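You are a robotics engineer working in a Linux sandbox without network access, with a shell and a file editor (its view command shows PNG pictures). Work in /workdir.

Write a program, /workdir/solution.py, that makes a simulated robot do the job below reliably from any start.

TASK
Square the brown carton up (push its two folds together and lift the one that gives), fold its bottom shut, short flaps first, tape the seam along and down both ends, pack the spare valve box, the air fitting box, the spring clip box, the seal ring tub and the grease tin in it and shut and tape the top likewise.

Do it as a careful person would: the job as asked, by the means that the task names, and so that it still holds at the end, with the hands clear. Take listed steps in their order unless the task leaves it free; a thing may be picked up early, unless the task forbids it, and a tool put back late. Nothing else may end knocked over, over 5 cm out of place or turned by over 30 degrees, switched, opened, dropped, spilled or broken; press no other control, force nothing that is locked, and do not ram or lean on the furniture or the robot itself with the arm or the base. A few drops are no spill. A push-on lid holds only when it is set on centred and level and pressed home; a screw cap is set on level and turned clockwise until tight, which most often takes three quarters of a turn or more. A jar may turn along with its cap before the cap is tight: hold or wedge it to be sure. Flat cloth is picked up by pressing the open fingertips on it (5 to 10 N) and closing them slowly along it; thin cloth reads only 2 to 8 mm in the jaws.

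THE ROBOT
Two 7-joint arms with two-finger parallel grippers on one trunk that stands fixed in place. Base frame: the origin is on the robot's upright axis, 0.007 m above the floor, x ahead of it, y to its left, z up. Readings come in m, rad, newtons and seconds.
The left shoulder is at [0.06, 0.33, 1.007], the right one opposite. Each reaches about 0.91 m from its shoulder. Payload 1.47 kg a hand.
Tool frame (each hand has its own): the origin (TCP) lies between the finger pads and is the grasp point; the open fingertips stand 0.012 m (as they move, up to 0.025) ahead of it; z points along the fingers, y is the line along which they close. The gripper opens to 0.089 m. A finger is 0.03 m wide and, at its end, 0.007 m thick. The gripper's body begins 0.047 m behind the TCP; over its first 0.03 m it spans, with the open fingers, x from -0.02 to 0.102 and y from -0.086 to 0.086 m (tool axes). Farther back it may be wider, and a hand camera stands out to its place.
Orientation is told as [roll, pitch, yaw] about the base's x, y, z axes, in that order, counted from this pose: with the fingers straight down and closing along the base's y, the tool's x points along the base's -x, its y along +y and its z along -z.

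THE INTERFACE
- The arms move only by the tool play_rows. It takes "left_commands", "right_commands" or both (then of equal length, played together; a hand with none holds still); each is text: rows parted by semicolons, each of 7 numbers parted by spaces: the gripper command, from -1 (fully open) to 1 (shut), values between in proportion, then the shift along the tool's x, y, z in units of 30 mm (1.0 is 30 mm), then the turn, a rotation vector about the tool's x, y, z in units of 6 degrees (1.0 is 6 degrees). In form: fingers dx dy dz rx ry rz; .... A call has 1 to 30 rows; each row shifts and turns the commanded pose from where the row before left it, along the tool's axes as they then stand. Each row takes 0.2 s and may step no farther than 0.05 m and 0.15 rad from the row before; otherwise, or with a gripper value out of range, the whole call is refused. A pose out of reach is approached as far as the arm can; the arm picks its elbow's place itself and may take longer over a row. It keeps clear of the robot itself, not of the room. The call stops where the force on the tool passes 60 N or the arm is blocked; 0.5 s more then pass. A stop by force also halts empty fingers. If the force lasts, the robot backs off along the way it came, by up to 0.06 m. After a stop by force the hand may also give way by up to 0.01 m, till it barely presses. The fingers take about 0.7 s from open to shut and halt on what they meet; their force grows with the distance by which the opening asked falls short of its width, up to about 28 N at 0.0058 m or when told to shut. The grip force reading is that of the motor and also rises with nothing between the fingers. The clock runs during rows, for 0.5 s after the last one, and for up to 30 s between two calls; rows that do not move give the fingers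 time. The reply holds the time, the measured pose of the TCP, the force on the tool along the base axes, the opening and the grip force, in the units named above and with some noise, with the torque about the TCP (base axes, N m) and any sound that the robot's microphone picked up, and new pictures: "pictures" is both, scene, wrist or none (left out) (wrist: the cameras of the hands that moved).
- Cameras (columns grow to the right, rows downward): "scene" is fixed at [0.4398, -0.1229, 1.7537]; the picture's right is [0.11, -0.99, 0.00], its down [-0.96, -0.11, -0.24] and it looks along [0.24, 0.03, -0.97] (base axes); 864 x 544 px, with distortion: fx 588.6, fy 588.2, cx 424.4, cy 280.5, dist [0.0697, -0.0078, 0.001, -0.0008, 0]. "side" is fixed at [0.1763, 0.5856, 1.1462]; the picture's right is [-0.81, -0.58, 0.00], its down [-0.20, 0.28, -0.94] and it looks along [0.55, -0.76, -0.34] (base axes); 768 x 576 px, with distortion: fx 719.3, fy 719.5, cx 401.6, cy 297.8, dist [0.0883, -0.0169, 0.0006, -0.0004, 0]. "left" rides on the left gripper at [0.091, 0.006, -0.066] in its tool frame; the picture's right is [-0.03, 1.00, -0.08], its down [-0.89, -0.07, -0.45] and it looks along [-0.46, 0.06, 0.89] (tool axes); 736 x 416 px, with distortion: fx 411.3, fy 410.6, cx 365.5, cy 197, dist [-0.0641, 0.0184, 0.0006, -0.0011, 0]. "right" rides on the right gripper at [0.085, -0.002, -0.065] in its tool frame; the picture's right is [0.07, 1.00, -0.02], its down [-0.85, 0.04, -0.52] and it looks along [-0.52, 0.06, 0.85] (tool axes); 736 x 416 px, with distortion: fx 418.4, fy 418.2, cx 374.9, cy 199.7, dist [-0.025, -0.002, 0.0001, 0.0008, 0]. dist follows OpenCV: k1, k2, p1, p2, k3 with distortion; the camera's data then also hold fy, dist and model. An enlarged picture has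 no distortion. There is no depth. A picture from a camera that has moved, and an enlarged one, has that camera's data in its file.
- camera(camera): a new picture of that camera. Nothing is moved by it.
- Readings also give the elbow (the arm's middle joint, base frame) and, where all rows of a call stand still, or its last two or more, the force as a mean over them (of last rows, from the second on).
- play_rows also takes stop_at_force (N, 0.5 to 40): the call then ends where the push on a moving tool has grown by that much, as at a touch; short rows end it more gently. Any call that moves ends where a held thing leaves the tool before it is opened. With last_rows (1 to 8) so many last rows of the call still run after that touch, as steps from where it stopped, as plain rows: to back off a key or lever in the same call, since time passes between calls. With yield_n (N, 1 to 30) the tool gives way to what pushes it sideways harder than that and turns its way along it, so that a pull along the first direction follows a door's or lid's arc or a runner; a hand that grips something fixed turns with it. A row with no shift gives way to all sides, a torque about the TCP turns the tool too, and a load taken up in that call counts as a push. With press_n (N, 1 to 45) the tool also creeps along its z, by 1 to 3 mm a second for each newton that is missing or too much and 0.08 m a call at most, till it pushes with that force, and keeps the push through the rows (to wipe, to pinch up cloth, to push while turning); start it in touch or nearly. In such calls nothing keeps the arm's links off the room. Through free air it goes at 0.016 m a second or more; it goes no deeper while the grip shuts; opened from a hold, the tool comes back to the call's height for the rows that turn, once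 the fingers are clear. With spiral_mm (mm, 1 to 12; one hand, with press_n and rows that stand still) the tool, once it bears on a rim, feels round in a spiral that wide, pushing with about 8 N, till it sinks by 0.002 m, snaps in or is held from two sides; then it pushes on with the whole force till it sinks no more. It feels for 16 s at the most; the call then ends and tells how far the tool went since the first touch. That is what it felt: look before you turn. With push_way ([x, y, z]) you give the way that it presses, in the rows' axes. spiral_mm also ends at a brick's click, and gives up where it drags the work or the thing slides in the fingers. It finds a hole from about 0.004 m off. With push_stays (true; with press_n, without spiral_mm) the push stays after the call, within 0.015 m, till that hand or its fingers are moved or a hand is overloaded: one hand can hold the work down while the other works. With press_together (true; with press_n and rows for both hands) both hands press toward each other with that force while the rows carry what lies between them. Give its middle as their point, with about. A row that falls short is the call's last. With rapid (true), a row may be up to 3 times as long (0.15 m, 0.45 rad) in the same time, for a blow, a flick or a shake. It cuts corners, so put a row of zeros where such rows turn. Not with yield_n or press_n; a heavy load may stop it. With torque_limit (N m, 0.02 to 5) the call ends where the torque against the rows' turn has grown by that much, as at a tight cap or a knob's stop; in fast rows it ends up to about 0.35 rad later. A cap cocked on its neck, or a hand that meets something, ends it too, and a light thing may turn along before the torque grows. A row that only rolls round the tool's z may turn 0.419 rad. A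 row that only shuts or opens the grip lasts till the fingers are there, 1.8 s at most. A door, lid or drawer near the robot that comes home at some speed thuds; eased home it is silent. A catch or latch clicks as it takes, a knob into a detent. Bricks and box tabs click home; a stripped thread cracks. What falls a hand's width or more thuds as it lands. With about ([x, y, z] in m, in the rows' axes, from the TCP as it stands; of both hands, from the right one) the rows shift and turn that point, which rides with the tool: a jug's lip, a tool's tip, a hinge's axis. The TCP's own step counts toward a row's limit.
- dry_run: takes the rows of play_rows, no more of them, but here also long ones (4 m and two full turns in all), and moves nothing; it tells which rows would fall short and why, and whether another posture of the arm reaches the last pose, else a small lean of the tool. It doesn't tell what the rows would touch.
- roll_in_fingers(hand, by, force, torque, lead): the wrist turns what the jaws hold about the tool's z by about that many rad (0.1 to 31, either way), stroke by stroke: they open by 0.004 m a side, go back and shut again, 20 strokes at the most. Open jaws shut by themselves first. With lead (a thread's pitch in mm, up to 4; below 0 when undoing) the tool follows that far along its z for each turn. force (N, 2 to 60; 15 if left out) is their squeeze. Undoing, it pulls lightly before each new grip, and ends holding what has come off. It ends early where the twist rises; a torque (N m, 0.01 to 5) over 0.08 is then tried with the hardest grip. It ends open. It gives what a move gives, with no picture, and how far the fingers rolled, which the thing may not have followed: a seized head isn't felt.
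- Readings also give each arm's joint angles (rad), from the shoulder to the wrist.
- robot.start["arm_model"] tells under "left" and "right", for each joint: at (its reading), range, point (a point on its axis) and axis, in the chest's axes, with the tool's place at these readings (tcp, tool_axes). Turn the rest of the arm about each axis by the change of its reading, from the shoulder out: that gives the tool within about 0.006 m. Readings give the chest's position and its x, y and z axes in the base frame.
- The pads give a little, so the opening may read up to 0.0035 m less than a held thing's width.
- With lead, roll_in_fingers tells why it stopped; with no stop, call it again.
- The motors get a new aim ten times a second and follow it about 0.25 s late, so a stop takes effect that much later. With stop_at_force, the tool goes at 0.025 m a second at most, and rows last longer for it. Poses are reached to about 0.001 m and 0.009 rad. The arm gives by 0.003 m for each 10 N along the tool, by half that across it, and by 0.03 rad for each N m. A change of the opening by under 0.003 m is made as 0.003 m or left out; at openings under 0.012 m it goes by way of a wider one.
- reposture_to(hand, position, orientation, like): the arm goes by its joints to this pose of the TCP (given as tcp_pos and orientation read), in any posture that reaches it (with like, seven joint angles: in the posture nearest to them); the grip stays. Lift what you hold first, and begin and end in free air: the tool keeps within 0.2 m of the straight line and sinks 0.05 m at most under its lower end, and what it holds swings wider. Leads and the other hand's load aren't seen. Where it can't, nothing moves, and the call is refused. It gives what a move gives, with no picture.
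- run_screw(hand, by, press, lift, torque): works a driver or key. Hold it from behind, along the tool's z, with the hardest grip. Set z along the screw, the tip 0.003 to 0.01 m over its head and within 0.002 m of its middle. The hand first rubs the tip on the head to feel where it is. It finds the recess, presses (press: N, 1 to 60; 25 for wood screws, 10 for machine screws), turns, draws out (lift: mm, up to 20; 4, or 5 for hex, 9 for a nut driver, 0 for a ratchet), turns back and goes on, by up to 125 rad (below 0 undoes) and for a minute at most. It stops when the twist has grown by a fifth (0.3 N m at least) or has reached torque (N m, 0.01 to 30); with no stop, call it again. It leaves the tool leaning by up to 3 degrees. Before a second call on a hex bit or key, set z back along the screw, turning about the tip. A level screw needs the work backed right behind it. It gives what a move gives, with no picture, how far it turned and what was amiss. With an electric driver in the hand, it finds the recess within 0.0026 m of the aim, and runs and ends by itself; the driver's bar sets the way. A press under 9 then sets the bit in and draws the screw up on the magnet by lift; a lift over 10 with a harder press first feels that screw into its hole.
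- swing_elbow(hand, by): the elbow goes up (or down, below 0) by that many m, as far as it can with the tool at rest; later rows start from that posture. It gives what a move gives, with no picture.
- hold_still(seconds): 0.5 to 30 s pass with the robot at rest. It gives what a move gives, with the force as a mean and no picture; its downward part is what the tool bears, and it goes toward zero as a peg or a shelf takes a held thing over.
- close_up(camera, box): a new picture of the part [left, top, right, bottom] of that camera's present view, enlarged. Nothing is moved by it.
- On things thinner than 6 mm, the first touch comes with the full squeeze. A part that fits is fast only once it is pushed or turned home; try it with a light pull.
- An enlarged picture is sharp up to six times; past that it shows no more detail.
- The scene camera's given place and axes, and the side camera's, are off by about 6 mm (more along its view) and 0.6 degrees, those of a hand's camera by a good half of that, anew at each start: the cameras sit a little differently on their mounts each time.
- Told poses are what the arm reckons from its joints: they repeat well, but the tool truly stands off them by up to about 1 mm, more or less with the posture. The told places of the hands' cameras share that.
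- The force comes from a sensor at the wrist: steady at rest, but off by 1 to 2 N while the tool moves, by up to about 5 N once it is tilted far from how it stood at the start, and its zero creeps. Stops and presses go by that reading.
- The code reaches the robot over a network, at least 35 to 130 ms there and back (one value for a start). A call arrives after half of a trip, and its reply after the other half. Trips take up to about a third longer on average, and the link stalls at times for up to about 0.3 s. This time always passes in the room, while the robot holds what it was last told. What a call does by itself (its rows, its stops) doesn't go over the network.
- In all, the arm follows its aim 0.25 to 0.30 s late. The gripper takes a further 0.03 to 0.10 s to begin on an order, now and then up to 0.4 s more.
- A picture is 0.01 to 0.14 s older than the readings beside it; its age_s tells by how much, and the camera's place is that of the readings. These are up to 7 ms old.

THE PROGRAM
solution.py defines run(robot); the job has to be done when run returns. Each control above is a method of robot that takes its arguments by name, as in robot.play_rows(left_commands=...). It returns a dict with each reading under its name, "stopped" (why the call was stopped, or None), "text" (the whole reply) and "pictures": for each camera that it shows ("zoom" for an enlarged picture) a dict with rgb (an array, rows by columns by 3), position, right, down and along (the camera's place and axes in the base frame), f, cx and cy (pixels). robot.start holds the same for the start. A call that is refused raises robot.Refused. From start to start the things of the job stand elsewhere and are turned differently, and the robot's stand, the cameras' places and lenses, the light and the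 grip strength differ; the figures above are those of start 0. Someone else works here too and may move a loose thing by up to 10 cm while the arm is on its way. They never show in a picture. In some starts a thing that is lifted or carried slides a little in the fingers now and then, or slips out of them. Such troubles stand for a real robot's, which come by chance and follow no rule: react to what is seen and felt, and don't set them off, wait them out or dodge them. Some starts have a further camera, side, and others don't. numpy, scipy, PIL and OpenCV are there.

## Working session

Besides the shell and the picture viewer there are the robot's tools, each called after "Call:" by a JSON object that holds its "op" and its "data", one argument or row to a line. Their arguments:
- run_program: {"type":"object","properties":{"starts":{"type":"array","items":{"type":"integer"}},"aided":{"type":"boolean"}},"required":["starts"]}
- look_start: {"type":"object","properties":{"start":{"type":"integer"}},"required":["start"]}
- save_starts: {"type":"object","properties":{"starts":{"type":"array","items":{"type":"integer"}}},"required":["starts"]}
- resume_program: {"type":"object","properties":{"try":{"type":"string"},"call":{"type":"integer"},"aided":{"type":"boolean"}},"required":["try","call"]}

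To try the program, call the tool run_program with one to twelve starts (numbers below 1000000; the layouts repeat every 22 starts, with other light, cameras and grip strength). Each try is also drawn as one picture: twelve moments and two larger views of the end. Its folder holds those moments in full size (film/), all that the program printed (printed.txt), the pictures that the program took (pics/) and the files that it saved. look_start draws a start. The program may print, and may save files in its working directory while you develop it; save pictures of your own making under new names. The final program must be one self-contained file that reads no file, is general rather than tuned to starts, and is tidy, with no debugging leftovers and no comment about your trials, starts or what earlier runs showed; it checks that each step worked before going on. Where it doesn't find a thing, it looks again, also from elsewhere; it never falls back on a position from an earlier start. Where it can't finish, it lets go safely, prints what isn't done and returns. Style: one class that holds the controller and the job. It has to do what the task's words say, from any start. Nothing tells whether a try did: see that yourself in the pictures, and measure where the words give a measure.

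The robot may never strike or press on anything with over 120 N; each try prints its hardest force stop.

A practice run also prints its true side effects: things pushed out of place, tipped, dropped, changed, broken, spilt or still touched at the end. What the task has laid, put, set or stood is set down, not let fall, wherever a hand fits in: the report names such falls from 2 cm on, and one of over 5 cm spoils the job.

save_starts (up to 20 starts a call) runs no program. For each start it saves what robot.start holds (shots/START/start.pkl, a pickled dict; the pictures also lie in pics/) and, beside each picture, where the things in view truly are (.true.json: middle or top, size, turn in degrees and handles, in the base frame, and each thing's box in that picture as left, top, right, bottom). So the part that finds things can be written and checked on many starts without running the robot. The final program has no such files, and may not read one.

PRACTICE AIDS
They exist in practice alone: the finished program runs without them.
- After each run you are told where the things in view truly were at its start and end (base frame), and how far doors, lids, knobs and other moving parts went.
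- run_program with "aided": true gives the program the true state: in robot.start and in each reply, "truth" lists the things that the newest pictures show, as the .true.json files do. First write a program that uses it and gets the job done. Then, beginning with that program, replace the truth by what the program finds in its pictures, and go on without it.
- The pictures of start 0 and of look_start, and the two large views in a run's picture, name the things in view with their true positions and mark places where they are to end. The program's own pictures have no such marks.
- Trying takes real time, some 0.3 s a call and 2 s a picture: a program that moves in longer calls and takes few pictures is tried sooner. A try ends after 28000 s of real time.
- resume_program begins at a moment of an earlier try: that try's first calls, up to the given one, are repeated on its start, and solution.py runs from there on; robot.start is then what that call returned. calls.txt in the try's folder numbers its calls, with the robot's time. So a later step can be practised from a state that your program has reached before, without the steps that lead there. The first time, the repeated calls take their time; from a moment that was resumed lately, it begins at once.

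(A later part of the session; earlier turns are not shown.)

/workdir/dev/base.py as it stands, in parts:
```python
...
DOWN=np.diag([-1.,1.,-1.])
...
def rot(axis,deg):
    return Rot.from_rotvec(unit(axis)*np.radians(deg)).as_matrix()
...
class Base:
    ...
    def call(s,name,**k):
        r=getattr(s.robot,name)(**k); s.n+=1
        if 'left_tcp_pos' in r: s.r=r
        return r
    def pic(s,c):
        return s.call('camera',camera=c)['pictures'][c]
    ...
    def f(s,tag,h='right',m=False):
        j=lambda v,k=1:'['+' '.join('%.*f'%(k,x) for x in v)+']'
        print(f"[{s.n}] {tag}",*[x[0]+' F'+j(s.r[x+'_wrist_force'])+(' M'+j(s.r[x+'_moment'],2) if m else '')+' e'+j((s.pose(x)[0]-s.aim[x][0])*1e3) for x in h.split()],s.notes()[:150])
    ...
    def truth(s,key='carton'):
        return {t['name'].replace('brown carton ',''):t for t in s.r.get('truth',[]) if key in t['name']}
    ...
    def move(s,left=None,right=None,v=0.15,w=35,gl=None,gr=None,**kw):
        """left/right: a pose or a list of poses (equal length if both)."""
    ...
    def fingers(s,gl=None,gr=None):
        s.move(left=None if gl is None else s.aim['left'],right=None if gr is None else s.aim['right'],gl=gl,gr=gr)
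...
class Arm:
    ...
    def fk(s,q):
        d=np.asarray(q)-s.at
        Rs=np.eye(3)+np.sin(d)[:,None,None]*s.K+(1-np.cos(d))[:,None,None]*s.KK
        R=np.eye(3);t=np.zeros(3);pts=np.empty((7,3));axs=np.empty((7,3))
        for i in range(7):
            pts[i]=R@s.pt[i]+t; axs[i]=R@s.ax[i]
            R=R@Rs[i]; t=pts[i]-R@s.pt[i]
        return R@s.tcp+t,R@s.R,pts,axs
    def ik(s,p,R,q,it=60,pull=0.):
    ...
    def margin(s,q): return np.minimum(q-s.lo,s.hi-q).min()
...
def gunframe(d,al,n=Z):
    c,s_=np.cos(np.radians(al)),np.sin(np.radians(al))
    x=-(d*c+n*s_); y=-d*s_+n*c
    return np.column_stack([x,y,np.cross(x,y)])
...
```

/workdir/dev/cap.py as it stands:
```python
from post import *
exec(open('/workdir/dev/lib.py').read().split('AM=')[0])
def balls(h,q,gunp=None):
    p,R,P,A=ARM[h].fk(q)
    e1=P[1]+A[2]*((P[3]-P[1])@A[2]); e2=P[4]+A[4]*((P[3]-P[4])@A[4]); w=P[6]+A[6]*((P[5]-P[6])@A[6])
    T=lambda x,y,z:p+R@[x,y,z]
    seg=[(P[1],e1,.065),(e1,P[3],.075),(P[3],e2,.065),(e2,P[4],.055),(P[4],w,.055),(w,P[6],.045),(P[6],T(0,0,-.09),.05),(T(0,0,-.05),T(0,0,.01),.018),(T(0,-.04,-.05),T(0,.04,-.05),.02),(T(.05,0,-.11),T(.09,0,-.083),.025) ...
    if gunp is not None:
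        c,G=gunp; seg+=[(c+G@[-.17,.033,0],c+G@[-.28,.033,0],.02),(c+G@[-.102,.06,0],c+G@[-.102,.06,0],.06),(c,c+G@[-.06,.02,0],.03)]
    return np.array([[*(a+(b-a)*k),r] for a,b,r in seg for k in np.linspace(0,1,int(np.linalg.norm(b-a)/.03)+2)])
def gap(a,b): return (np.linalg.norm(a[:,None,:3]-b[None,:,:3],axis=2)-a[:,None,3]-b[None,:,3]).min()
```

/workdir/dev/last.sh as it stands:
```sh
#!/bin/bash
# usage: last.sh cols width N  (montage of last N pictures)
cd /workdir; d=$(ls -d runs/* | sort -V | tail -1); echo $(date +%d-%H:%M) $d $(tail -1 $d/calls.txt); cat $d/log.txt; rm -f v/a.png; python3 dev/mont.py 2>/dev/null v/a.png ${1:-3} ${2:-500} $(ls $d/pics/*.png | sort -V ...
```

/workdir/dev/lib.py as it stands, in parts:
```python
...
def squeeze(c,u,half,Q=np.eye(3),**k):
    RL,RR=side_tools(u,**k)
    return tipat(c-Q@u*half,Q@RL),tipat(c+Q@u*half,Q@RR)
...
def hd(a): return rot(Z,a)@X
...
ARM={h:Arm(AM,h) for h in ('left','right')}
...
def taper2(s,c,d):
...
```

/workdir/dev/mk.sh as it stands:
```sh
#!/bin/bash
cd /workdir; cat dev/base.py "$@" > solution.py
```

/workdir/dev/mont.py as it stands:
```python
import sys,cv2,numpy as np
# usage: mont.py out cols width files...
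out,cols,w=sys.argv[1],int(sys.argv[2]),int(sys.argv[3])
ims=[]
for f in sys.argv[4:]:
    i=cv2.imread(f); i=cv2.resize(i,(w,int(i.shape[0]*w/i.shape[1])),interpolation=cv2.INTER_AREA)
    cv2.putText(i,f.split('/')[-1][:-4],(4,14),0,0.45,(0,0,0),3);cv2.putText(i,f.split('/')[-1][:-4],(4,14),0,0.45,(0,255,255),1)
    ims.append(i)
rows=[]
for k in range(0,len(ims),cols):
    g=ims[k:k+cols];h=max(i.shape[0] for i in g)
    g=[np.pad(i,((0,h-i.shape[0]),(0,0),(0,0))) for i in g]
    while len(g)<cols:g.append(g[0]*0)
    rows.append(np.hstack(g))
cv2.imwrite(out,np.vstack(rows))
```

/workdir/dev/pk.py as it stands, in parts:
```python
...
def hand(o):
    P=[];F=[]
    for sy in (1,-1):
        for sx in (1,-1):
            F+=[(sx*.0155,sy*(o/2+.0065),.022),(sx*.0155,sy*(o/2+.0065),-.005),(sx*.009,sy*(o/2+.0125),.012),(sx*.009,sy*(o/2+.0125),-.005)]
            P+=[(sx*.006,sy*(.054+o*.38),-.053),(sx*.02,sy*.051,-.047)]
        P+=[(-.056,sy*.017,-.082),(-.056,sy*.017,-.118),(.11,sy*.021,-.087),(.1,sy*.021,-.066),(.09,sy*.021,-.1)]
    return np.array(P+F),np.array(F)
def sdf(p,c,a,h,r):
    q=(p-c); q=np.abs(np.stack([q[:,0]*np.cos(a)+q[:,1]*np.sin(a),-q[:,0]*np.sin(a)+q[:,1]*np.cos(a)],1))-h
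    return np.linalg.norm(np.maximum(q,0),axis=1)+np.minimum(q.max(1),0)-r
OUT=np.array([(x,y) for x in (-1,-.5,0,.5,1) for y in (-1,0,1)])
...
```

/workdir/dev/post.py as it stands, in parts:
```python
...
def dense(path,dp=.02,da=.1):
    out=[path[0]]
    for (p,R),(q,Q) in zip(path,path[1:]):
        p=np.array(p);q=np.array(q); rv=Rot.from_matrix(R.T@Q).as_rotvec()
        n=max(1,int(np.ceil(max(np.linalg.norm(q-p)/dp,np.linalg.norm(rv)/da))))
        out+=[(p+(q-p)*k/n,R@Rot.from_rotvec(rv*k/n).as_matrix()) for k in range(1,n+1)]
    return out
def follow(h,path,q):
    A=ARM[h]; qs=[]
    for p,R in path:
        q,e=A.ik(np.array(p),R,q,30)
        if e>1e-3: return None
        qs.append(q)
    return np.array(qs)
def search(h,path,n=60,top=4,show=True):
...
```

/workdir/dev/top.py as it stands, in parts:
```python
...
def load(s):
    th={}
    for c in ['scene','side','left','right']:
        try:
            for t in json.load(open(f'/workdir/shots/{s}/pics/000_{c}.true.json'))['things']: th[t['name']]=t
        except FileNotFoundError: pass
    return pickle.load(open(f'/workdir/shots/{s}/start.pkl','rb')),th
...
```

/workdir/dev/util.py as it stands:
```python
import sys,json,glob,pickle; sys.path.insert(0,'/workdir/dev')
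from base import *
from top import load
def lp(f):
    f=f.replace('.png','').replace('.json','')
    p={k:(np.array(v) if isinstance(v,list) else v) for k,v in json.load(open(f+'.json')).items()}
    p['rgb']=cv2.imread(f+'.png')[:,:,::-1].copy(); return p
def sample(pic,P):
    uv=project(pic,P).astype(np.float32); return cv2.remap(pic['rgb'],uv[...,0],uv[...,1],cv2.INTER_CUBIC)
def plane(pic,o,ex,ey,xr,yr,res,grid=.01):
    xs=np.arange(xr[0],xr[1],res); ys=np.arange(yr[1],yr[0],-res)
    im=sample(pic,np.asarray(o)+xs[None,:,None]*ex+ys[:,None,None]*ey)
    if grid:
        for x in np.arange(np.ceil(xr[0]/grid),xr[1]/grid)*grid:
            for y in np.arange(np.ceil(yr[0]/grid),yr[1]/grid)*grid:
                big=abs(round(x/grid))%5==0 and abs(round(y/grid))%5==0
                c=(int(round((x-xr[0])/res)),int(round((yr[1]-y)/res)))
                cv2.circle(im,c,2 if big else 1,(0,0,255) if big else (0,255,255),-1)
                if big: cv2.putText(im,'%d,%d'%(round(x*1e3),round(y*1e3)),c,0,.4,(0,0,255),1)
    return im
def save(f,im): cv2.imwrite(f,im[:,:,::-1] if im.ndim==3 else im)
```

```bash
cd /workdir
cat dev/pk.py dev/sq.py dev/e3.py dev/e4.py
```

```text
import sys; sys.path.insert(0,'/workdir/dev')
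from util import *
from scipy.optimize import minimize
def hand(o):
    P=[];F=[]
    for sy in (1,-1):
        for sx in (1,-1):
            F+=[(sx*.0155,sy*(o/2+.0065),.022),(sx*.0155,sy*(o/2+.0065),-.005),(sx*.009,sy*(o/2+.0125),.012),(sx*.009,sy*(o/2+.0125),-.005)]
            P+=[(sx*.006,sy*(.054+o*.38),-.053),(sx*.02,sy*.051,-.047)]
        P+=[(-.056,sy*.017,-.082),(-.056,sy*.017,-.118),(.11,sy*.021,-.087),(.1,sy*.021,-.066),(.09,sy*.021,-.1)]
    return np.array(P+F),np.array(F)
def sdf(p,c,a,h,r):
    q=(p-c); q=np.abs(np.stack([q[:,0]*np.cos(a)+q[:,1]*np.sin(a),-q[:,0]*np.sin(a)+q[:,1]*np.cos(a)],1))-h
    return np.linalg.norm(np.maximum(q,0),axis=1)+np.minimum(q.max(1),0)-r
OUT=np.array([(x,y) for x in (-1,-.5,0,.5,1) for y in (-1,0,1)])
def cons(v,IT,free):
    m=v[-1]; V=v[:-1].reshape(-1,5); g=[]; S=[]
    for (l,w,a,p,e),(n,L,W,H) in zip(V,IT):
        rd=n in('tub','tin'); h=np.array([0,0.]) if rd else np.array([L/2,W/2]); r=W/2*rd
        ca,sa,cp,sp=np.cos(a),np.sin(a),np.cos(p),np.sin(p)
        A=np.array([[ca,-sa,0],[sa,ca,0],[0,0,1]]); R=A@np.array([[cp,0,sp],[0,-1,0],[sp,0,-cp]])
        c=np.array([l,w]); t=np.array([l+ca*e*(1-rd),w+sa*e*(1-rd),H-.012])-R[:,2]*.012
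        P,F=hand(W+.006); P=P@R.T+t; F=F@R.T+t
        top=t+R[:,2]*((.183-t[2])/R[2,2])
        ex=np.sqrt((.04/cp*A[:2,0])**2+(.045*A[:2,1])**2)
        o=(OUT*h)@A[:2,:2].T+c
        g+=[.12-np.abs(P[:,0]),.085-np.abs(P[:,1]),[.12,.085]-np.abs(top[:2])-ex,(.12-r-np.abs(o[[0,2,12,14],0]))+.002,(.085-r-np.abs(o[[0,2,12,14],1]))+.002]
        if free: g.append(o[[0,2,12,14],0]-r+.122-np.sqrt(.087**2-(.092-H)**2)+.002)
        for c2,a2,h2,r2,o2 in S:
            g+=[[sdf(F[:,:2],c2,a2,h2,r2).min()+.003,min(sdf(o,c2,a2,h2,r2).min()-r,sdf(o2,c,a,h,r).min()-r2)]]
        S.append((c,a,h,r,o))
    return (np.concatenate(g)-m)*100
if __name__=='__main__':
    sz={}
    for n in range(22):
        for k,t in load(n)[1].items():
            if 'carton' not in k and 'gun' not in k: sz.setdefault(k,[]).append(t['size'])
    if sys.argv[1]=='s':
        for k,v in sz.items(): print(k,np.min(v,0),np.max(v,0))
        sys.exit()
    ALL={'valve':(.099,.048,.04),'yellow':(.078,.052,.035),'green':(.083,.046,.031),'tub':(.052,.052,.042),'tin':(.054,.054,.033)}
    rng=np.random.default_rng(int(sys.argv[3])); free=int(sys.argv[2]); names=sys.argv[1].split(','); res=[]
    import time; t0=time.time(); sc=np.r_[np.tile([.05,.05,1,.5,.05],len(names)),.01]
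    while time.time()-t0<40:
        IT=[(n,*ALL[n]) for n in rng.permutation(names)]
        v=np.r_[np.concatenate([[rng.uniform(-.08+.06*free,.09),rng.uniform(-.04,.04),rng.uniform(-.9,.9),rng.uniform(-.2,.4),0] for _ in IT]),-.02]
        b=np.array([(-.1,.1),(-.07,.07),(-.9,.9),(-.3,.55),(-.008,.008)]*len(IT)+[(-.1,.1)])/sc[:,None]
        r=minimize(lambda v:-v[-1],v/sc,jac=lambda v:-np.eye(len(v))[-1],bounds=b,constraints=dict(type='ineq',fun=lambda v:cons(v*sc,IT,free)),method='SLSQP',options=dict(maxiter=40))
        v=r.x*sc; res.append((v[-1]+cons(v,IT,free).min()/100,IT,v))
    res.sort(key=lambda r:-r[0]); print(names,free,len(res),[round(r[0]*1e3,1) for r in res[:5]])
    for it,x in zip(res[0][1],res[0][2][:-1].reshape(-1,5)): print('  ',it[0],(x*[1e3,1e3,57.3,57.3,1e3]).round())
def main(s):
    zt=.753
    u=rot(Z,-93.1)@X; a=np.cross(Z,u)   # u: left->right, a: away from robot
    f=np.array([.663,-.14,zt])-u*.12     # left fold hinge
    RL=frame(-Z,x=-u); RR=frame(-Z,x=u)
    tip=np.array([-.015,0,.0215])
    def at(p,R): return (p-R@tip,R)
    def both(th,F):
        t=np.radians(th); e=np.clip(th-60,0,30)
        return (at(f+u*(-.002+F/1200)+Z*(.001+.03*np.sin(np.radians(e))),rot(a,-e)@RL),
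                at(f+u*(.243+.17*np.cos(t)-F/1200)+Z*(.17*np.sin(t)-.005-th/15000),rot(a,np.clip(th-45,0,20))@RR))
    def go(*ks,**k):
        w=[both(*x) for x in ks]; s.move(left=[x[0] for x in w],right=[x[1] for x in w],**k); s.f(str(ks[-1]),'left right')
    go((2,24),v=.02)
    s.pic('scene')
    for k in ((5,24),(10,18),(20,10),(30,6),(45,4),(60,3),(75,2),(90,1)):
        go(k,v=.04); s.state()
    s.pic('side')
    go((100,1)); s.state()
    for th in (85,70,55,40):
        go((th,-4)); s.state()
    s.call('hold_still',seconds=10); s.state()
    s.pic('side')
def main(s):
    zt=.753
    u=rot(Z,-93.1)@X; a=np.cross(Z,u)
    f=np.array([.662,-.136,zt])-u*.12
    RR=frame(-Z,x=u); tip=np.array([-.015,0,.0215])
    p,R=s.aim['left']; s.move(left=[(p-u*.02,R),(p-u*.02+Z*.2,R)],gl=0)
    RL=frame(a*np.sin(.96)-Z*np.cos(.96),x=u)
    c=f+u*.09-a*(.135-.014)
    s.repose('left',c-RL[:,2]*.12+Z*.03,RL,like=[0.19, 0.87, 1.08, 1.91, -1.95, 1.31, 0.54])
    s.move(left=[(c-RL[:,2]*.024-a*.03+Z*.018,RL),(c-RL[:,2]*.024+Z*.018,RL)])
    s.move(left=(c-RL[:,2]*.024-Z*.003,RL),v=.03); s.f('pin','left')
    s.pic('scene'); s.state()
    def arc(th,r=.15,off=0):
        t=np.radians(th); n=u*np.sin(t)-Z*np.cos(t); R=rot(a,np.clip(110-th,0,20))@RR
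        return (f+u*.24+Z*.0036+r*(u*np.cos(t)+Z*np.sin(t))+n*(.0036+off)-R@tip,R)
    R=rot(a,20)@RR; s.move(right=[(f+u*.42+Z*.11-R@tip,R),(f+u*.41+Z*.065-R@tip,R)])
    for th in (30,50,70,85):
        t=np.radians(th); R=rot(a,20)@RR
        s.move(right=(f+u*(.243+.17*np.cos(t))+Z*(.17*np.sin(t)-.012)-R@tip,R),v=.06)
    s.f('85','left right'); s.state()
    for th in (95,105,120,135,150):
        s.move(right=arc(th,.158),v=.06); s.f(str(th),'left right'); s.state()
        if np.linalg.norm(s.r['right_wrist_force'])>12: break
    s.pic('side')
    for t2 in range(th-15,40,-20):
        s.move(right=arc(t2,.158,.004),v=.06); s.f(str(t2),'right'); s.state()
    s.call('hold_still',seconds=10); s.state()
    s.pic('side')
def main(s):
    zt=.753
    p,R=s.aim['left']; s.move(left=[(p+Z*.01,R),(p+Z*.02-X*.06,R),(p+[-.07,.25,.15],R)])
    p,R=s.aim['right']; s.move(right=(p+[0,-.05,.08],R))
    u=rot(Z,-86)@X; c=np.array([.676,-.122,.841]); c1=np.array([.62,-.1,zt+.1355])
    w=squeeze(c+Z*.12,u,.19)
    s.repose('left',*w[0],like=[0.45, 0.46, -0.33, 2.03, 2.11, 1.19, -2.25])
    s.repose('right',*w[1],like=[0.16, 0.8, -0.72, 1.69, 1.83, 1.86, -2.08])
    turn_over(s,c,u,.1236,c1,yaw=-4)
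    s.pic('scene'); s.pic('side'); s.state(); print({k:v.get('centre') for k,v in s.truth().items()})
    H=c1+Z*.0505
    fl=lambda ph,r=.065,t=None,off=0:[flap(H+o*.12,o,ph,r,np.interp(ph,[0,90,135],[25,15,5]),off) for o in (Y,-Y)]
    two(s,[squeeze(c1+Z*.1,-Y,.2,rot(Y,90))])
    w=fl(0,.07,off=.06)
    s.repose('left',*w[0],like=[0.12, 0.43, 0.31, 1.35, 0.21, 1.24, 1.91])
    s.repose('right',*w[1],like=[0.11, 0.29, -0.13, 1.51, 0.39, 1.36, 1.47])
    two(s,[fl(0,off=.01)],gl=.05,gr=.05); s.f('0','left right')
    for ph in (15,30,45,60,75,90,105,120,130):
        two(s,[fl(ph)],v=.06); s.f(str(ph),'left right'); s.state()
    s.pic('side')
    two(s,[fl(ph,off=.005) for ph in (115,100,85,70,55)],v=.06); s.state(); s.pic('side')
```

```bash
cd /workdir && cat > dev/pk2.py <<'EOF'
from pk import *
def cons(v,IT,ns):
    m=v[-1]; V=v[:-1].reshape(-1,6); g=[]; S=[]
    for i,((l,w,a,p,e,ro),(n,L,W,H)) in enumerate(zip(V,IT)):
        rd=n in('tub','tin'); h=np.array([0,0.]) if rd else np.array([L/2,W/2]); r=W/2*rd
        if i<ns: a=0;w=0;ro=0
        ca,sa,cp,sp,cr,sr=np.cos(a),np.sin(a),np.cos(p),np.sin(p),np.cos(ro),np.sin(ro)
        A=np.array([[ca,-sa,0],[sa,ca,0],[0,0,1]]); R=A@np.array([[1,0,0],[0,cr,-sr],[0,sr,cr]])@np.array([[cp,0,sp],[0,-1,0],[sp,0,-cp]])
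        c=np.array([l,w]); t=np.array([l+ca*e*(1-rd),w+sa*e*(1-rd),abs(sr)*W/2])+A@[0,-sr,cr]*(H-.012)-R[:,2]*.012
        P,F=hand(W+.006); P=P@R.T+t; F=F@R.T+t
        top=t+R[:,2]*((.183-t[2])/R[2,2])
        ex=np.sqrt((.04/cp*A[:2,0])**2+(.045*A[:2,1])**2)
        if i<ns: c=np.array([l,-.084+W/2])
        o=(OUT*h)@A[:2,:2].T+c
        g+=[.12-np.abs(P[:,0]),.085-np.abs(P[:,1])+.002*(i<ns),[.12,.085]-np.abs(top[:2])-ex+.003,(.12-r-np.abs(o[[0,2,12,14],0]))+.002]
        if i>=ns: g+=[(.085-r-np.abs(o[[0,2,12,14],1]))+.002]
        for c2,a2,h2,r2,o2 in S:
            g+=[[sdf(F[:,:2],c2,a2,h2,r2).min()+.003,min(sdf(o,c2,a2,h2,r2).min()-r,sdf(o2,c,a,h,r).min()-r2)]]
        S.append((c,a,h,r,o))
    return (np.concatenate(g)-m)*100
ALL={'valve':(.099,.048,.04),'yellow':(.078,.052,.035),'green':(.083,.046,.031),'tub':(.052,.052,.042),'tin':(.054,.054,.033)}
first=[x for x in sys.argv[1].split(',') if x]; ns=len(first); rng=np.random.default_rng(0); res=[]; RO=float(sys.argv[2])
import time; t0=time.time(); sc=np.r_[np.tile([.05,.05,1,.5,.05,.5],5),.01]
while time.time()-t0<70:
    IT=[(n,*ALL[n]) for n in first+list(rng.permutation([k for k in ALL if k not in first]))]
    v=np.r_[np.concatenate([[rng.uniform(-.08,.08),rng.uniform(-.04,.04),rng.uniform(-.7,.7),rng.uniform(-.2,.4),0,0] for _ in IT]),-.02]
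    b=np.array([(-.1,.1),(-.07,.07),(-.9,.9),(-.26,.52),(-.012,.012),(-RO,RO)]*5+[(-.1,.1)])/sc[:,None]
    r=minimize(lambda v:-v[-1],v/sc,jac=lambda v:-np.eye(len(v))[-1],bounds=b,constraints=dict(type='ineq',fun=lambda v:cons(v*sc,IT,ns)),method='SLSQP',options=dict(maxiter=35))
    v=r.x*sc; res.append((v[-1]+cons(v,IT,ns).min()/100,IT,v))
res.sort(key=lambda r:-r[0]); print(first,RO,len(res),[round(r[0]*1e3,1) for r in res[:5]])
for it,x in zip(res[0][1],res[0][2][:-1].reshape(-1,6)): print('  ',it[0],(x*[1e3,1e3,57.3,57.3,1e3,57.3]).round())
EOF
cd dev; export OMP_NUM_THREADS=1; (python3 pk2.py "" .26 >/tmp/1; python3 pk2.py valve .2 >>/tmp/1) & (python3 pk2.py valve,green .2 >/tmp/2;  python3 pk2.py valve,green .001 >>/tmp/2); wait; cat /tmp/1 /tmp/2 | sed 's/np.float64//g'
```

```text
[] 0.26 61 [(7.9), (6.1), (5.9), (5.3), (5.2)]
   green [-67. -37.  34.  -8.  12.  -9.]
   tin [ 79.   4.  36.  30.   0. -13.]
   tub [-78.  25. -50. -15.   0. -12.]
   valve [  6.  39.  20.  26. -10.  14.]
   yellow [ 27. -41. -21.  26. -10. -15.]
['valve'] 0.2 75 [(8.0), (8.0), (7.5), (7.4), (7.3)]
   valve [64.  2. -3. 30. -3.  0.]
   yellow [-69.  -4.  49.   5.  12.  11.]
   green [ 72.  14.   0.  28. -12.  11.]
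   tin [-20. -41. -43.  25.   0. -11.]
   tub [-11.  43.  31.  30.   0.  11.]
['valve', 'green'] 0.2 222 [(11.8), (11.5), (11.4), (11.3), (11.1)]
   valve [-61. -14.  39.  -5.   5.   0.]
   green [ 66. -26.   7.  28.  -9.   0.]
   yellow [ 63.  33.  32.  30. -12.   2.]
   tin [-10.   3.  42.  21.   0.  -5.]
   tub [-73.  15. -32. -15.   0.   0.]
['valve', 'green'] 0.001 247 [(11.2), (10.3), (10.3), (8.2), (7.8)]
   valve [-56.  -9. -26.   2.  12.   0.]
   green [ 57. -29.   1.  23. -12.   0.]
   tub [-11.   7.  47.  19.   0.  -0.]
   yellow [ 64.  32.  34.  30. -12.   0.]
   tin [-74.  15. -33. -15.   0.   0.]
```

```bash
cd /workdir
sed -n '/^def main/,$p' runs/022_start0/solution.py | cut -c1-220; python3 - <<'EOF'
import sys; sys.path.insert(0,'dev')
from util import *
S=set()
for n in list(range(22))+[1000,1001,1002]:
    st,th=load(n); S.add(tuple(th['brown carton']['size']))
print(S); print(th['brown carton']); print(th['brown carton inside']); print(th['grease tin']); print(st.keys()); print(st['pictures']['left'].keys())
EOF
```

```text
def main(s):
    G=rot(Z,-20.8); g0=np.array([.744,-.55,.782])+G@[.1415,-.0505,0]
    s.move(right=[gun(g0+Z*.1,G)],gr=.05); s.pic('right'); s.move(right=gun(g0,G))
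    s.fingers(gr=0); s.pic('right')
    s.move(right=gun(g0+[0,0,.25],G)); s.say('',['right'])
    c=np.array([.6235,-.1045,.942]); d=hd(150)
    s.repose('right',*gun(c-d*.1+Z*.03+hd(-120)*.15,gunframe(d,85)),like=[0,.4,-.2,1.6,1.7,1.2,1.2]); s.say('',['right'])
    s.pic('right'); print(s.truth('gun')); print(s.pose('right'))
    s.move(right=[gun(c-d*.17-Z*.04+hd(-120)*.12,gunframe(d,85)),gun(c-d*.15-Z*.05,gunframe(d,96))]); s.say('',['right'])
    s.pic('side'); s.zoom('scene',c,.17); print(s.truth('gun'))
{(0.24, 0.101, 0.004)}
{'name': 'brown carton', 'centre': [0.609, -0.209, 0.767], 'size': [0.24, 0.101, 0.004], 'yaw': -71.0, 'tilt': 0, 'foot_top_z': [0.765, 0.769], 'box': [277, 203, 424, 259]}
{'name': 'brown carton inside', 'top': [0.567, -0.224, 0.854], 'size': [0.228, 0.158], 'yaw': -71.0}
{'name': 'grease tin', 'centre': [0.558, 0.115, 0.782], 'size': [0.05, 0.05, 0.033], 'yaw': 151.0, 'tilt': 0, 'foot_top_z': [0.765, 0.798], 'box': [543, 194, 590, 236]}
dict_keys(['stopped', 'text', 'clock', 'left_tcp_pos', 'left_orientation', 'left_wrist_force', 'left_moment', 'left_opening', 'left_finger_force', 'left_joint angles', 'left_elbow', 'right_tcp_pos', 'right_orientation', 'right_wrist_force', 'right_moment', 'right_opening', 'right_finger_force', 'right_joint angles', 'right_elbow', 'chest position', 'chest axes', 'pictures', 'arm_model'])
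dict_keys(['position', 'right', 'down', 'along', 'f', 'cx', 'cy', 'fy', 'dist', 'model', 'age_s', 'rgb'])
```

```bash
cd /workdir && cat > dev/e10.py <<'EOF'
def main(s):
    G=rot(Z,-20.8); g0=np.array([.744,-.55,.782])+G@[.1415,-.0505,0]
    Rg=rot(Y,-33)@rot(Z,180)@DOWN
    g=lambda p,G:(p+G@[-.19,.033,.002],G@Rg)
    cal,go=taper2(s,g0,X)
    s.move(right=[g(g0+Z*.1,G)],gr=.05); s.pic('right'); print(s.truth('gun')); s.move(right=g(g0,G)); cal()
    s.fingers(gr=0); s.pic('right'); cal(); s.f('shut',m=True); print(s.r['right_finger_force'])
    for z in (.005,.01,.02,.04):
        s.move(right=g(g0+Z*z,G),v=.03); cal(); s.f(str(z),m=True)
    s.call('hold_still',seconds=10); cal()
    s.move(right=g(g0+Z*.2,G)); cal(); s.pic('right')
    s.move(right=g(g0+Z*.04,G)); cal()
    G2=G@rot(Y,12)
    for z in (.01,0,-.005,-.01,-.015,-.02,-.03):
        s.move(right=g(g0+Z*z,G2),v=.03); cal(); s.f(str(z),m=True)
EOF
dev/mk.sh dev/lib.py dev/e10.py
```

```text
(no output)
```

Call:
{"op": "resume_program", "data": {
  "try": "runs/021_start0",
  "call": 146,
  "aided": true
}}

```text
start 0: the program ran to its end; ended at 311 s after 22 calls; force stops 0; side effects: sp carton back bottom is still touched; sp carton front bottom is still touched; sp gun is still touched; picture: runs/032_start0/film.png
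truly, at the start (base frame, m): brown carton middle [0.663, -0.14, 0.755], turned -93.0 degrees; spare valve box middle [0.867, 0.066, 0.772], turned 9.0 degrees; brown carton inside top [0.618, -0.138, 0.841], turned -93.0 degrees; air fitting box middle [0.684, 0.23, 0.77], turned -161.0 degrees; spring clip box middle [0.73, 0.094, 0.768], turned 33.0 degrees; seal ring tub middle [0.617, 0.053, 0.773], turned -44.0 degrees; grease tin middle [0.535, 0.214, 0.769], turned -116.0 degrees; brown carton back bottom flap middle [0.56, -0.305, 0.764], turned to 0.0 degrees (shut 90.0, open 0.0); brown carton front bottom flap middle [0.569, -0.135, 0.755], turned to 0.0 degrees (shut 90.0, open 0.0); brown carton right bottom flap middle [0.562, -0.34, 0.758], turned to -0.0 degrees (shut 90.0, open 0.0); brown carton left bottom flap middle [0.575, -0.1, 0.761], turned to 0.0 degrees (shut 90.0, open 0.0); brown carton back wall middle [0.654, -0.31, 0.764], turned to 178.0 degrees (shut 90.0, open 0.0); brown carton left wall middle [0.664, -0.105, 0.761], turned to 2.0 degrees (shut 90.0, open 0.0); brown carton back top flap middle [0.747, -0.315, 0.764], turned to 0.0 degrees (shut 90.0, open 0.0)
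truly, at the end (base frame, m): brown carton middle [0.575, -0.178, 0.889], turned -30.0 degrees; spare valve box middle [0.8, 0.3, 0.772], turned 0.0 degrees; brown carton inside top [0.619, -0.103, 0.934], turned -30.0 degrees; air fitting box middle [0.684, 0.23, 0.77], turned -161.0 degrees; spring clip box middle [0.681, 0.351, 0.768], turned 0.0 degrees; seal ring tub middle [0.561, 0.32, 0.773], turned -24.0 degrees; grease tin middle [0.535, 0.214, 0.769], turned -116.0 degrees; brown carton left bottom flap middle [0.553, -0.066, 0.927], turned to 102.5 degrees (shut 90.0, open 0.0); red tape gun middle [0.745, -0.552, 0.787], turned -21.0 degrees; brown carton front bottom flap middle [0.597, -0.141, 0.939], turned to 90.6 degrees (shut 90.0, open 0.0); brown carton back bottom flap middle [0.647, -0.069, 0.939], turned to 90.6 degrees (shut 90.0, open 0.0); brown carton left wall middle [0.517, -0.043, 0.889], turned to 87.7 degrees (shut 90.0, open 0.0); brown carton back wall middle [0.669, -0.032, 0.889], turned to 92.3 degrees (shut 90.0, open 0.0); brown carton right bottom flap middle [0.691, -0.144, 0.927], turned to 102.2 degrees (shut 90.0, open 0.0); brown carton left top flap middle [0.517, -0.043, 0.799], turned to -0.0 degrees (shut 90.0, open 0.0); brown carton right wall middle [0.727, -0.167, 0.889], turned to 87.7 degrees (shut 90.0, open 0.0)
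truly, parts that move: brown carton back bottom flap turns from 90 (shut) to 0 (open) degrees: 0 at the start, -5.4 to 90.6 on the way, 90.6 at the end; brown carton front bottom flap turns from 90 (shut) to 0 (open) degrees: 0 at the start, -0.1 to 90.6 on the way, 90.6 at the end; brown carton right bottom flap turns from 90 (shut) to 0 (open) degrees: -0 at the start, -0 to 167.6 on the way, 102.2 at the end; brown carton left bottom flap turns from 90 (shut) to 0 (open) degrees: 0 at the start, 0 to 167.6 on the way, 102.5 at the end; brown carton back wall turns from 90 (shut) to 0 (open) degrees: 178 at the start, 45 to 178 on the way, 92.3 at the end; brown carton left wall turns from 90 (shut) to 0 (open) degrees: 2 at the start, 2 to 135 on the way, 87.7 at the end; brown carton back top flap turns from 90 (shut) to 0 (open) degrees: 0 at the start, -4.9 to 3.8 on the way, -0.7 at the end; brown carton left top flap turns from 90 (shut) to 0 (open) degrees: 0 at the start, 0 to 0 on the way, -0 at the end
```

```bash
cd /workdir && dev/last.sh 3 520 3
```

```text
04-13:35 runs/032_start0 168 310.5 s play_rows
{'red tape gun': {'name': 'red tape gun', 'centre': [0.744, -0.55, 0.782], 'size': [0.307, 0.125, 0.058], 'yaw': -21.0, 'tilt': 0, 'foot_top_z': [0.753, 0.811], 'handles': [[0.651, -0.533, 0.782]]}}
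in hand -190.2 32.8 1.8 -0.1 -33.0 -0.3
in hand -191.2 32.8 1.7 -0.1 -32.9 -0.4
[7] shut r F[1.1 -0.5 -1.3] M[0.00 -0.02 -0.07] e[-1.1 0.3 -0.3] 
27.6
in hand -191.7 33.2 1.9 -0.1 -33.6 -0.5
[8] 0.005 r F[1.1 0.0 -4.7] M[-0.02 0.33 -0.04] e[-0.4 -0.2 -2.0] 
in hand -191.6 32.7 1.3 0.1 -35.5 0.2
[9] 0.01 r F[0.7 0.0 -4.9] M[-0.01 0.33 -0.03] e[-0.4 -0.1 -1.0] 
in hand -192.9 33.0 -0.0 0.1 -39.8 0.4
[10] 0.02 r F[0.8 0.0 -5.0] M[-0.05 0.28 -0.04] e[-1.3 -0.3 0.0] 
in hand -194.3 32.4 -1.6 0.3 -45.8 0.7
[11] 0.04 r F[0.4 0.3 -5.2] M[-0.03 0.32 -0.05] e[-1.2 -0.2 -0.7] 
in hand -194.3 32.4 -1.2 0.3 -45.2 0.7
in hand -193.7 32.8 -1.7 0.1 -45.7 0.2
in hand -194.3 32.8 -1.4 0.1 -45.9 0.2
in hand -192.8 32.3 1.4 0.1 -38.0 0.3
[16] 0.01 r F[0.5 -0.4 -2.1] M[-0.22 0.00 -0.07] e[-0.8 -0.0 1.1] 
in hand -191.4 32.7 2.1 0.0 -33.2 0.1
[17] 0 r F[0.9 -0.1 -1.9] M[-0.32 0.00 -0.11] e[-1.3 -0.1 -0.3] 
in hand -190.9 32.6 3.0 0.2 -31.4 0.7
[18] -0.005 r F[0.3 0.4 -2.1] M[-0.27 -0.02 -0.04] e[-0.9 0.1 -0.6] 
in hand -190.6 32.7 3.0 0.2 -29.7 0.6
[19] -0.01 r F[0.1 0.3 -1.7] M[-0.25 -0.07 -0.02] e[-1.0 0.1 -0.2] 
in hand -189.5 32.8 3.9 0.1 -27.6 0.6
[20] -0.015 r F[0.1 0.3 -2.3] M[-0.22 0.00 -0.03] e[-1.1 -0.2 -1.0] 
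in hand -189.2 32.7 3.8 0.1 -26.6 0.4
[21] -0.02 r F[0.6 0.0 -2.0] M[-0.25 -0.10 -0.01] e[-1.1 -0.4 -0.1] 
in hand -188.0 33.2 4.5 0.1 -22.8 0.4
[22] -0.03 r F[0.1 0.5 -2.1] M[-0.28 -0.07 -0.02] e[-1.2 -0.3 -0.5] 
```

View /workdir/v/a.png

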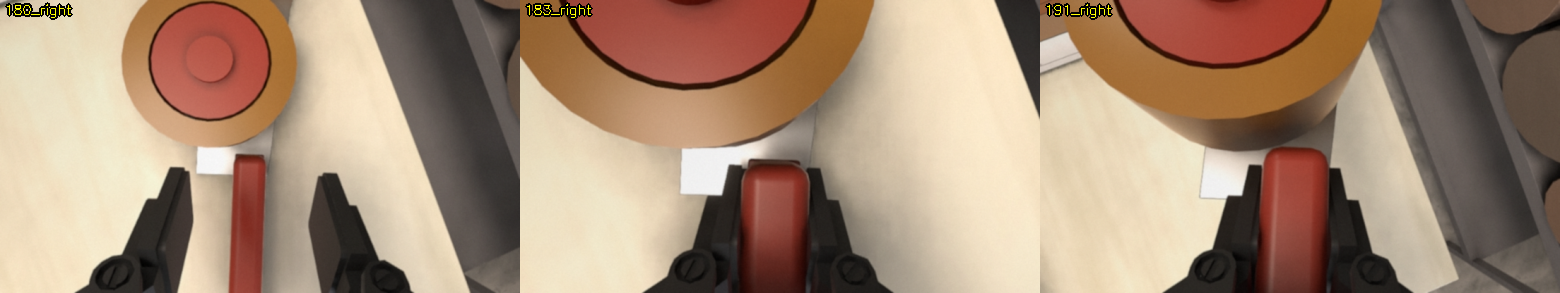

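```bash
cd /workdir
cat > dev/k6.py <<'EOF'
from cap import *
CS=[np.array([x,.33-np.sqrt(.71**2-(x-.06)**2),.76]) for x in (.59,.635,.68)]
def multi(h,f,name,top=3):
    res=search(h,f(CS[1]),n=50,show=False); out=[]; A=ARM[h]
    for r in res[:22]:
        like=r[6][0].round(1); sc=[]
        for c in CS:
            path=dense(f(c)); q,e=A.ik(np.array(path[0][0]),path[0][1],like,200); qs=follow(h,path,q) if e<1e-3 else None
            if qs is None: sc.append((-1,9,0,0,0)); continue
            P=np.array([A.fk(x)[2] for x in qs[::3]])
            sc.append((min(A.margin(x) for x in qs),np.abs(np.diff(qs,axis=0)).max(),qs[:,3].min(),P[:,3,2].min(),np.abs(P[:,3,1]).min()))
        sc=np.array(sc); m=sc.min(0); m[1]=sc[:,1].max()
        out.append((min(m[0],.5)-2*max(0,m[1]-.15)-3*max(0,1.08-m[3])-3*max(0,.22-m[4])-.1*np.abs(like[[0,2]]).max(),m,like,sc[:,0],r[6][-1]))
    out.sort(key=lambda r:-r[0]); print(name,len(res))
    for r in out[:top]: print('  %.2f'%r[0],'marg/step/j4/ez/ey',r[1].round(2),r[2].tolist(),r[3].round(1),'->',r[4].round(1))
def tape(psi):
    def f(c):
        Rg=rot(Y,-45)@rot(Z,180)@DOWN; d=hd(psi); o=hd(psi-90); c=c+Z*.189
        W=[(-.16,.0,80,-.14),(-.16,-.052,81,0),(-.135,-.052,81,0),(-.135,.011,72,0),(-.04,.011,72,0),(.06,.011,55,0),(.135,.011,38,0),(.135,-.055,38,0),(.135,-.055,52,0),(.17,-.055,52,0),(.17,.03,60,-.15)]
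        return [(c+d*a+Z*z+o*t+gunframe(d,al)@[-.193,.033,0],gunframe(d,al)@Rg) for a,z,al,t in W]
    return f
def tip(i,beta):
    def f(c):
        out=[]
        for psi,z0,z1 in ((150,.1355,.089),(90,.089,.054)):
            u=-hd(psi); a=np.cross(Z,u)
            def at(k,z):
                Q=rot(Z,(90-psi)*k)@rot(u,-90*k); return squeeze(c+Z*z+Q@(Z-a)*.03,u,.13,Q,beta=beta)[i]
            out+=[at(0,z0+.1),at(0,z0),at(0,.19),at(.5,.19),at(1,.19),at(1,z1),at(1,.25)]
        return out
    return f
if __name__=='__main__':
    if sys.argv[1]=='a':
        multi('right',tape(150),'tape150'); multi('right',tape(143),'tape143'); multi('left',tip(0,25),'tipL25')
    else:
        multi('right',tip(1,65),'tipR65'); multi('right',tip(1,75),'tipR75'); multi('left',tip(0,10),'tipL10')
EOF
cd dev; export OMP_NUM_THREADS=1; python3 k6.py a >/tmp/1 & python3 k6.py b >/tmp/2; wait; cat /tmp/1 /tmp/2
```

```text
tape150 14
  -0.30 marg/step/j4/ez/ey [0.02 0.18 0.86 1.07 0.18] [-1.0, 0.4, 1.0, 1.5, 0.4, 0.9, 1.8] [0.4 0.6 0. ] -> [-0.1 -1.2  0.5  2.6  0.9  0.8  1.9]
  -0.55 marg/step/j4/ez/ey [0.1  0.24 0.78 1.04 0.14] [0.8, 0.5, -1.2, 1.5, 1.2, 1.4, 1.5] [0.1 0.1 0.2] -> [ 2.9  1.2 -2.6  2.6  1.   0.9  1.8]
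  -0.55 marg/step/j4/ez/ey [0.02 0.3  0.78 1.15 0.17] [0.6, 0.4, -1.0, 1.5, 1.1, 1.2, 1.5] [0. 0. 0.] -> [ 0.6 -1.   0.1  2.7 -0.   0.6  2.6]
tape143 9
  -0.94 marg/step/j4/ez/ey [0.13 0.09 1.03 0.94 0.06] [1.1, 0.7, -1.7, 1.6, 1.5, 1.5, 1.5] [0.1 0.3 0.5] -> [ 2.6  1.5 -2.5  2.5  1.2  1.2  1.9]
  -1.27 marg/step/j4/ez/ey [0.02 0.1  1.04 0.9  0.04] [1.0, 1.0, -1.9, 1.6, 1.8, 1.8, 1.5] [0.  0.  0.1] -> [ 2.4  1.6 -2.5  2.5  1.4  1.4  1.8]
  -22.62 marg/step/j4/ez/ey [-1.  9.  0.  0.  0.] [0.1, 0.1, -0.2, 1.7, 0.8, 0.9, 1.7] [ 0.2  0.  -1. ] -> [ 0.4 -0.9  0.4  2.6  0.2  0.5  2.6]
tipL25 5
  -0.97 marg/step/j4/ez/ey [0.02 0.23 0.95 0.86 0.31] [-0.4, 1.5, 1.7, 2.5, -2.9, 2.0, 1.9] [0. 0. 0.] -> [-0.6  1.5  1.8  1.3 -0.6  1.2  0.8]
  -1.02 marg/step/j4/ez/ey [0.12 0.23 0.91 0.97 0.06] [-0.9, -1.3, 1.6, 2.0, 2.7, -0.2, -1.0] [0.3 0.2 0.1] -> [-2.5 -0.8  2.2  1.3  1.7  1.9 -0.1]
  -1.05 marg/step/j4/ez/ey [0.02 0.23 0.95 0.87 0.31] [2.8, -1.7, -1.4, 2.5, -3.0, 2.0, 1.7] [0. 0. 0.] -> [ 2.5 -1.5 -1.4  1.3 -0.5  1.2  0.7]
tipR65 0
tipR75 0
tipL10 3
  -22.75 marg/step/j4/ez/ey [-1.  9.  0.  0.  0.] [-0.8, -1.5, 1.5, 2.3, 2.9, 0.3, -1.2] [ 0.  0. -1.] -> [-2.3 -1.1  1.8  1.5  2.4  2.2 -0. ]
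  -22.75 marg/step/j4/ez/ey [-1.  9.  0.  0.  0.] [-0.8, -1.4, 1.5, 2.2, 3.0, 0.3, -1.3] [ 0.  0. -1.] -> [-2.3 -1.1  1.8  1.5  2.4  2.2 -0. ]
  -22.75 marg/step/j4/ez/ey [-1.  9.  0.  0.  0.] [-0.8, -2.0, 1.5, 2.3, 2.5, 0.5, -0.4] [ 0.  0. -1.] -> [-2.3 -1.2  1.7  1.5  2.4  2.2 -0. ]
```

```bash
cd /workdir && cat > dev/k7.py <<'EOF'
from k6 import *
def tape(psi,gt,af=81,an=40):
    def f(c):
        Rg=rot(Y,-gt)@rot(Z,180)@DOWN; d=hd(psi); o=hd(psi-90); c=c+Z*.189
        W=[(-.16,.0,af,-.1),(-.16,-.052,af,0),(-.135,-.052,af,0),(-.135,.011,af-8,0),(-.04,.011,af-8,0),(.06,.011,60,0),(.135,.011,an,0),(.135,-.055,an,0),(.135,-.055,52,0),(.16,-.055,52,0)]
        return [(c+d*a+Z*z+o*t+gunframe(d,al)@[-.19,.033,0.004],gunframe(d,al)@Rg) for a,z,al,t in W]
    return f
if __name__=='__main__':
  for gt in (45,35,25):
    for c in CS:
      for like in ([0,.6,-.2,1.3,1.3,1.2,1.5],[-.3,.6,.3,1.3,1.0,1.0,1.7]):
        A=ARM['right']; path=dense(tape(150,gt)(c)); q,e=A.ik(*path[0],like,200); qs=[];es=[]
        for p,R in path: q,e=A.ik(p,R,q,30); qs.append(q); es.append(e)
        qs=np.array(qs); print(gt,c[0],'err %.3f step %.2f'%(max(es),np.abs(np.diff(qs,axis=0)).max()),'min',qs.min(0).round(1),'max',qs.max(0).round(1),'elbow',A.fk(q)[2][3].round(2),'wrist',A.fk(qs[-5])[2][4].round(2))
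EOF
cd dev; python3 k7.py
```

```text
45 0.59 err 0.000 step 0.12 min [ 0.1 -0.9 -0.4  1.5  0.3 -0.1  1.5] max [0.4 0.3 0.9 2.9 0.9 1.1 2.6] elbow [-0.11 -0.34  1.25] wrist [ 0.16 -0.15  1.11]
45 0.59 err 0.000 step 0.11 min [-0.4 -1.   0.2  1.5  0.7 -0.1  1.6] max [0.1 0.3 1.1 2.8 0.9 1.1 2.1] elbow [-0.14 -0.31  1.23] wrist [ 0.14 -0.12  1.1 ]
45 0.635 err 0.000 step 0.16 min [-0.3 -0.7 -0.3  1.3 -0.4 -0.2  1.6] max [0.6 0.5 1.1 2.6 0.9 1.1 3. ] elbow [-0.04 -0.3   1.28] wrist [ 0.22 -0.12  1.13]
45 0.635 err 0.000 step 0.13 min [-0.3 -0.7  0.2  1.3  0.3 -0.2  1.7] max [0.1 0.5 1.2 2.6 0.7 1.  2.6] elbow [-0.06 -0.28  1.28] wrist [ 0.2  -0.09  1.11]
45 0.68 err 0.064 step 0.65 min [-0.7 -0.7 -0.4  0.8 -0.8 -0.1  1.8] max [1.  0.8 1.5 2.4 0.9 1.1 3. ] elbow [ 0.01 -0.23  1.28] wrist [ 0.27 -0.05  1.13]
45 0.68 err 0.032 step 0.51 min [-0.7 -0.7  0.1  0.9 -0.7 -0.1  1.9] max [0.5 0.8 1.5 2.4 0.6 1.  3. ] elbow [ 0.01 -0.23  1.28] wrist [ 0.27 -0.05  1.13]
35 0.59 err 0.000 step 0.12 min [ 0.  -0.7 -0.3  1.6  0.7 -0.6  1.4] max [0.7 0.3 0.8 2.9 1.1 1.1 1.9] elbow [-0.05 -0.38  1.28] wrist [ 0.15 -0.14  1.08]
35 0.59 err 0.000 step 0.21 min [-0.5 -1.   0.3  1.6  1.   0.1  0.9] max [0.1 0.3 1.2 2.7 2.2 1.1 1.5] elbow [-0.14 -0.3   1.23] wrist [ 0.14 -0.09  1.13]
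35 0.635 err 0.000 step 0.21 min [ 0.1 -0.5 -0.3  1.4  0.4 -0.6  1.5] max [0.6 0.5 1.  2.7 1.1 1.1 2.2] elbow [-0.   -0.32  1.3 ] wrist [ 0.19 -0.09  1.08]
35 0.635 err 0.000 step 0.14 min [-0.3 -0.4  0.3  1.4  0.7 -0.7  1.3] max [0.6 0.5 0.7 2.6 1.4 1.  2. ] elbow [ 0.01 -0.32  1.3 ] wrist [ 0.19 -0.08  1.08]
35 0.68 err 0.000 step 0.60 min [-0.8 -0.6 -0.3  1.  -0.6 -0.4  1.6] max [0.8 0.7 1.5 2.4 1.1 1.  3. ] elbow [ 0.02 -0.23  1.29] wrist [ 0.29 -0.08  1.1 ]
35 0.68 err 0.000 step 0.31 min [-0.8 -0.5  0.3  1.1 -0.  -0.4  1.7] max [0.3 0.7 1.6 2.4 0.8 0.9 2.7] elbow [ 0.03 -0.24  1.29] wrist [ 0.27 -0.06  1.08]
25 0.59 err 0.000 step 0.14 min [-0.  -0.9 -0.3  1.7  1.3  0.1  0.3] max [0.4 0.3 1.  2.7 2.6 1.2 1.2] elbow [-0.11 -0.33  1.25] wrist [ 0.16 -0.12  1.15]
25 0.59 err 0.000 step 0.09 min [-0.6 -1.1  0.3  1.7  1.2  0.4  0.6] max [-0.   0.3  1.1  2.8  2.4  1.1  1.2] elbow [-0.16 -0.28  1.2 ] wrist [ 0.15 -0.12  1.12]
25 0.635 err 0.000 step 0.21 min [-0.2 -0.6 -0.2  1.4  1.3  0.1 -0.2] max [0.5 0.5 1.  2.4 2.9 1.1 1.3] elbow [-0.03 -0.3   1.29] wrist [ 0.22 -0.07  1.18]
25 0.635 err 0.000 step 0.11 min [-0.4 -0.8  0.3  1.5  1.1  0.2  0.3] max [-0.1  0.5  1.2  2.5  2.7  1.   1.3] elbow [-0.07 -0.26  1.26] wrist [ 0.2  -0.06  1.15]
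25 0.68 err 0.035 step 0.71 min [-0.7 -0.5 -0.2  1.1  1.3 -0.  -0.7] max [0.7 0.7 1.5 2.2 3.  1.  1.4] elbow [ 0.04 -0.25  1.29] wrist [ 0.28 -0.01  1.18]
25 0.68 err 0.000 step 0.48 min [-0.7 -0.5  0.4  1.2  1.  -0.  -0.6] max [0.1 0.7 1.5 2.2 3.  0.8 1.5] elbow [ 0.04 -0.25  1.29] wrist [ 0.28 -0.01  1.18]
```

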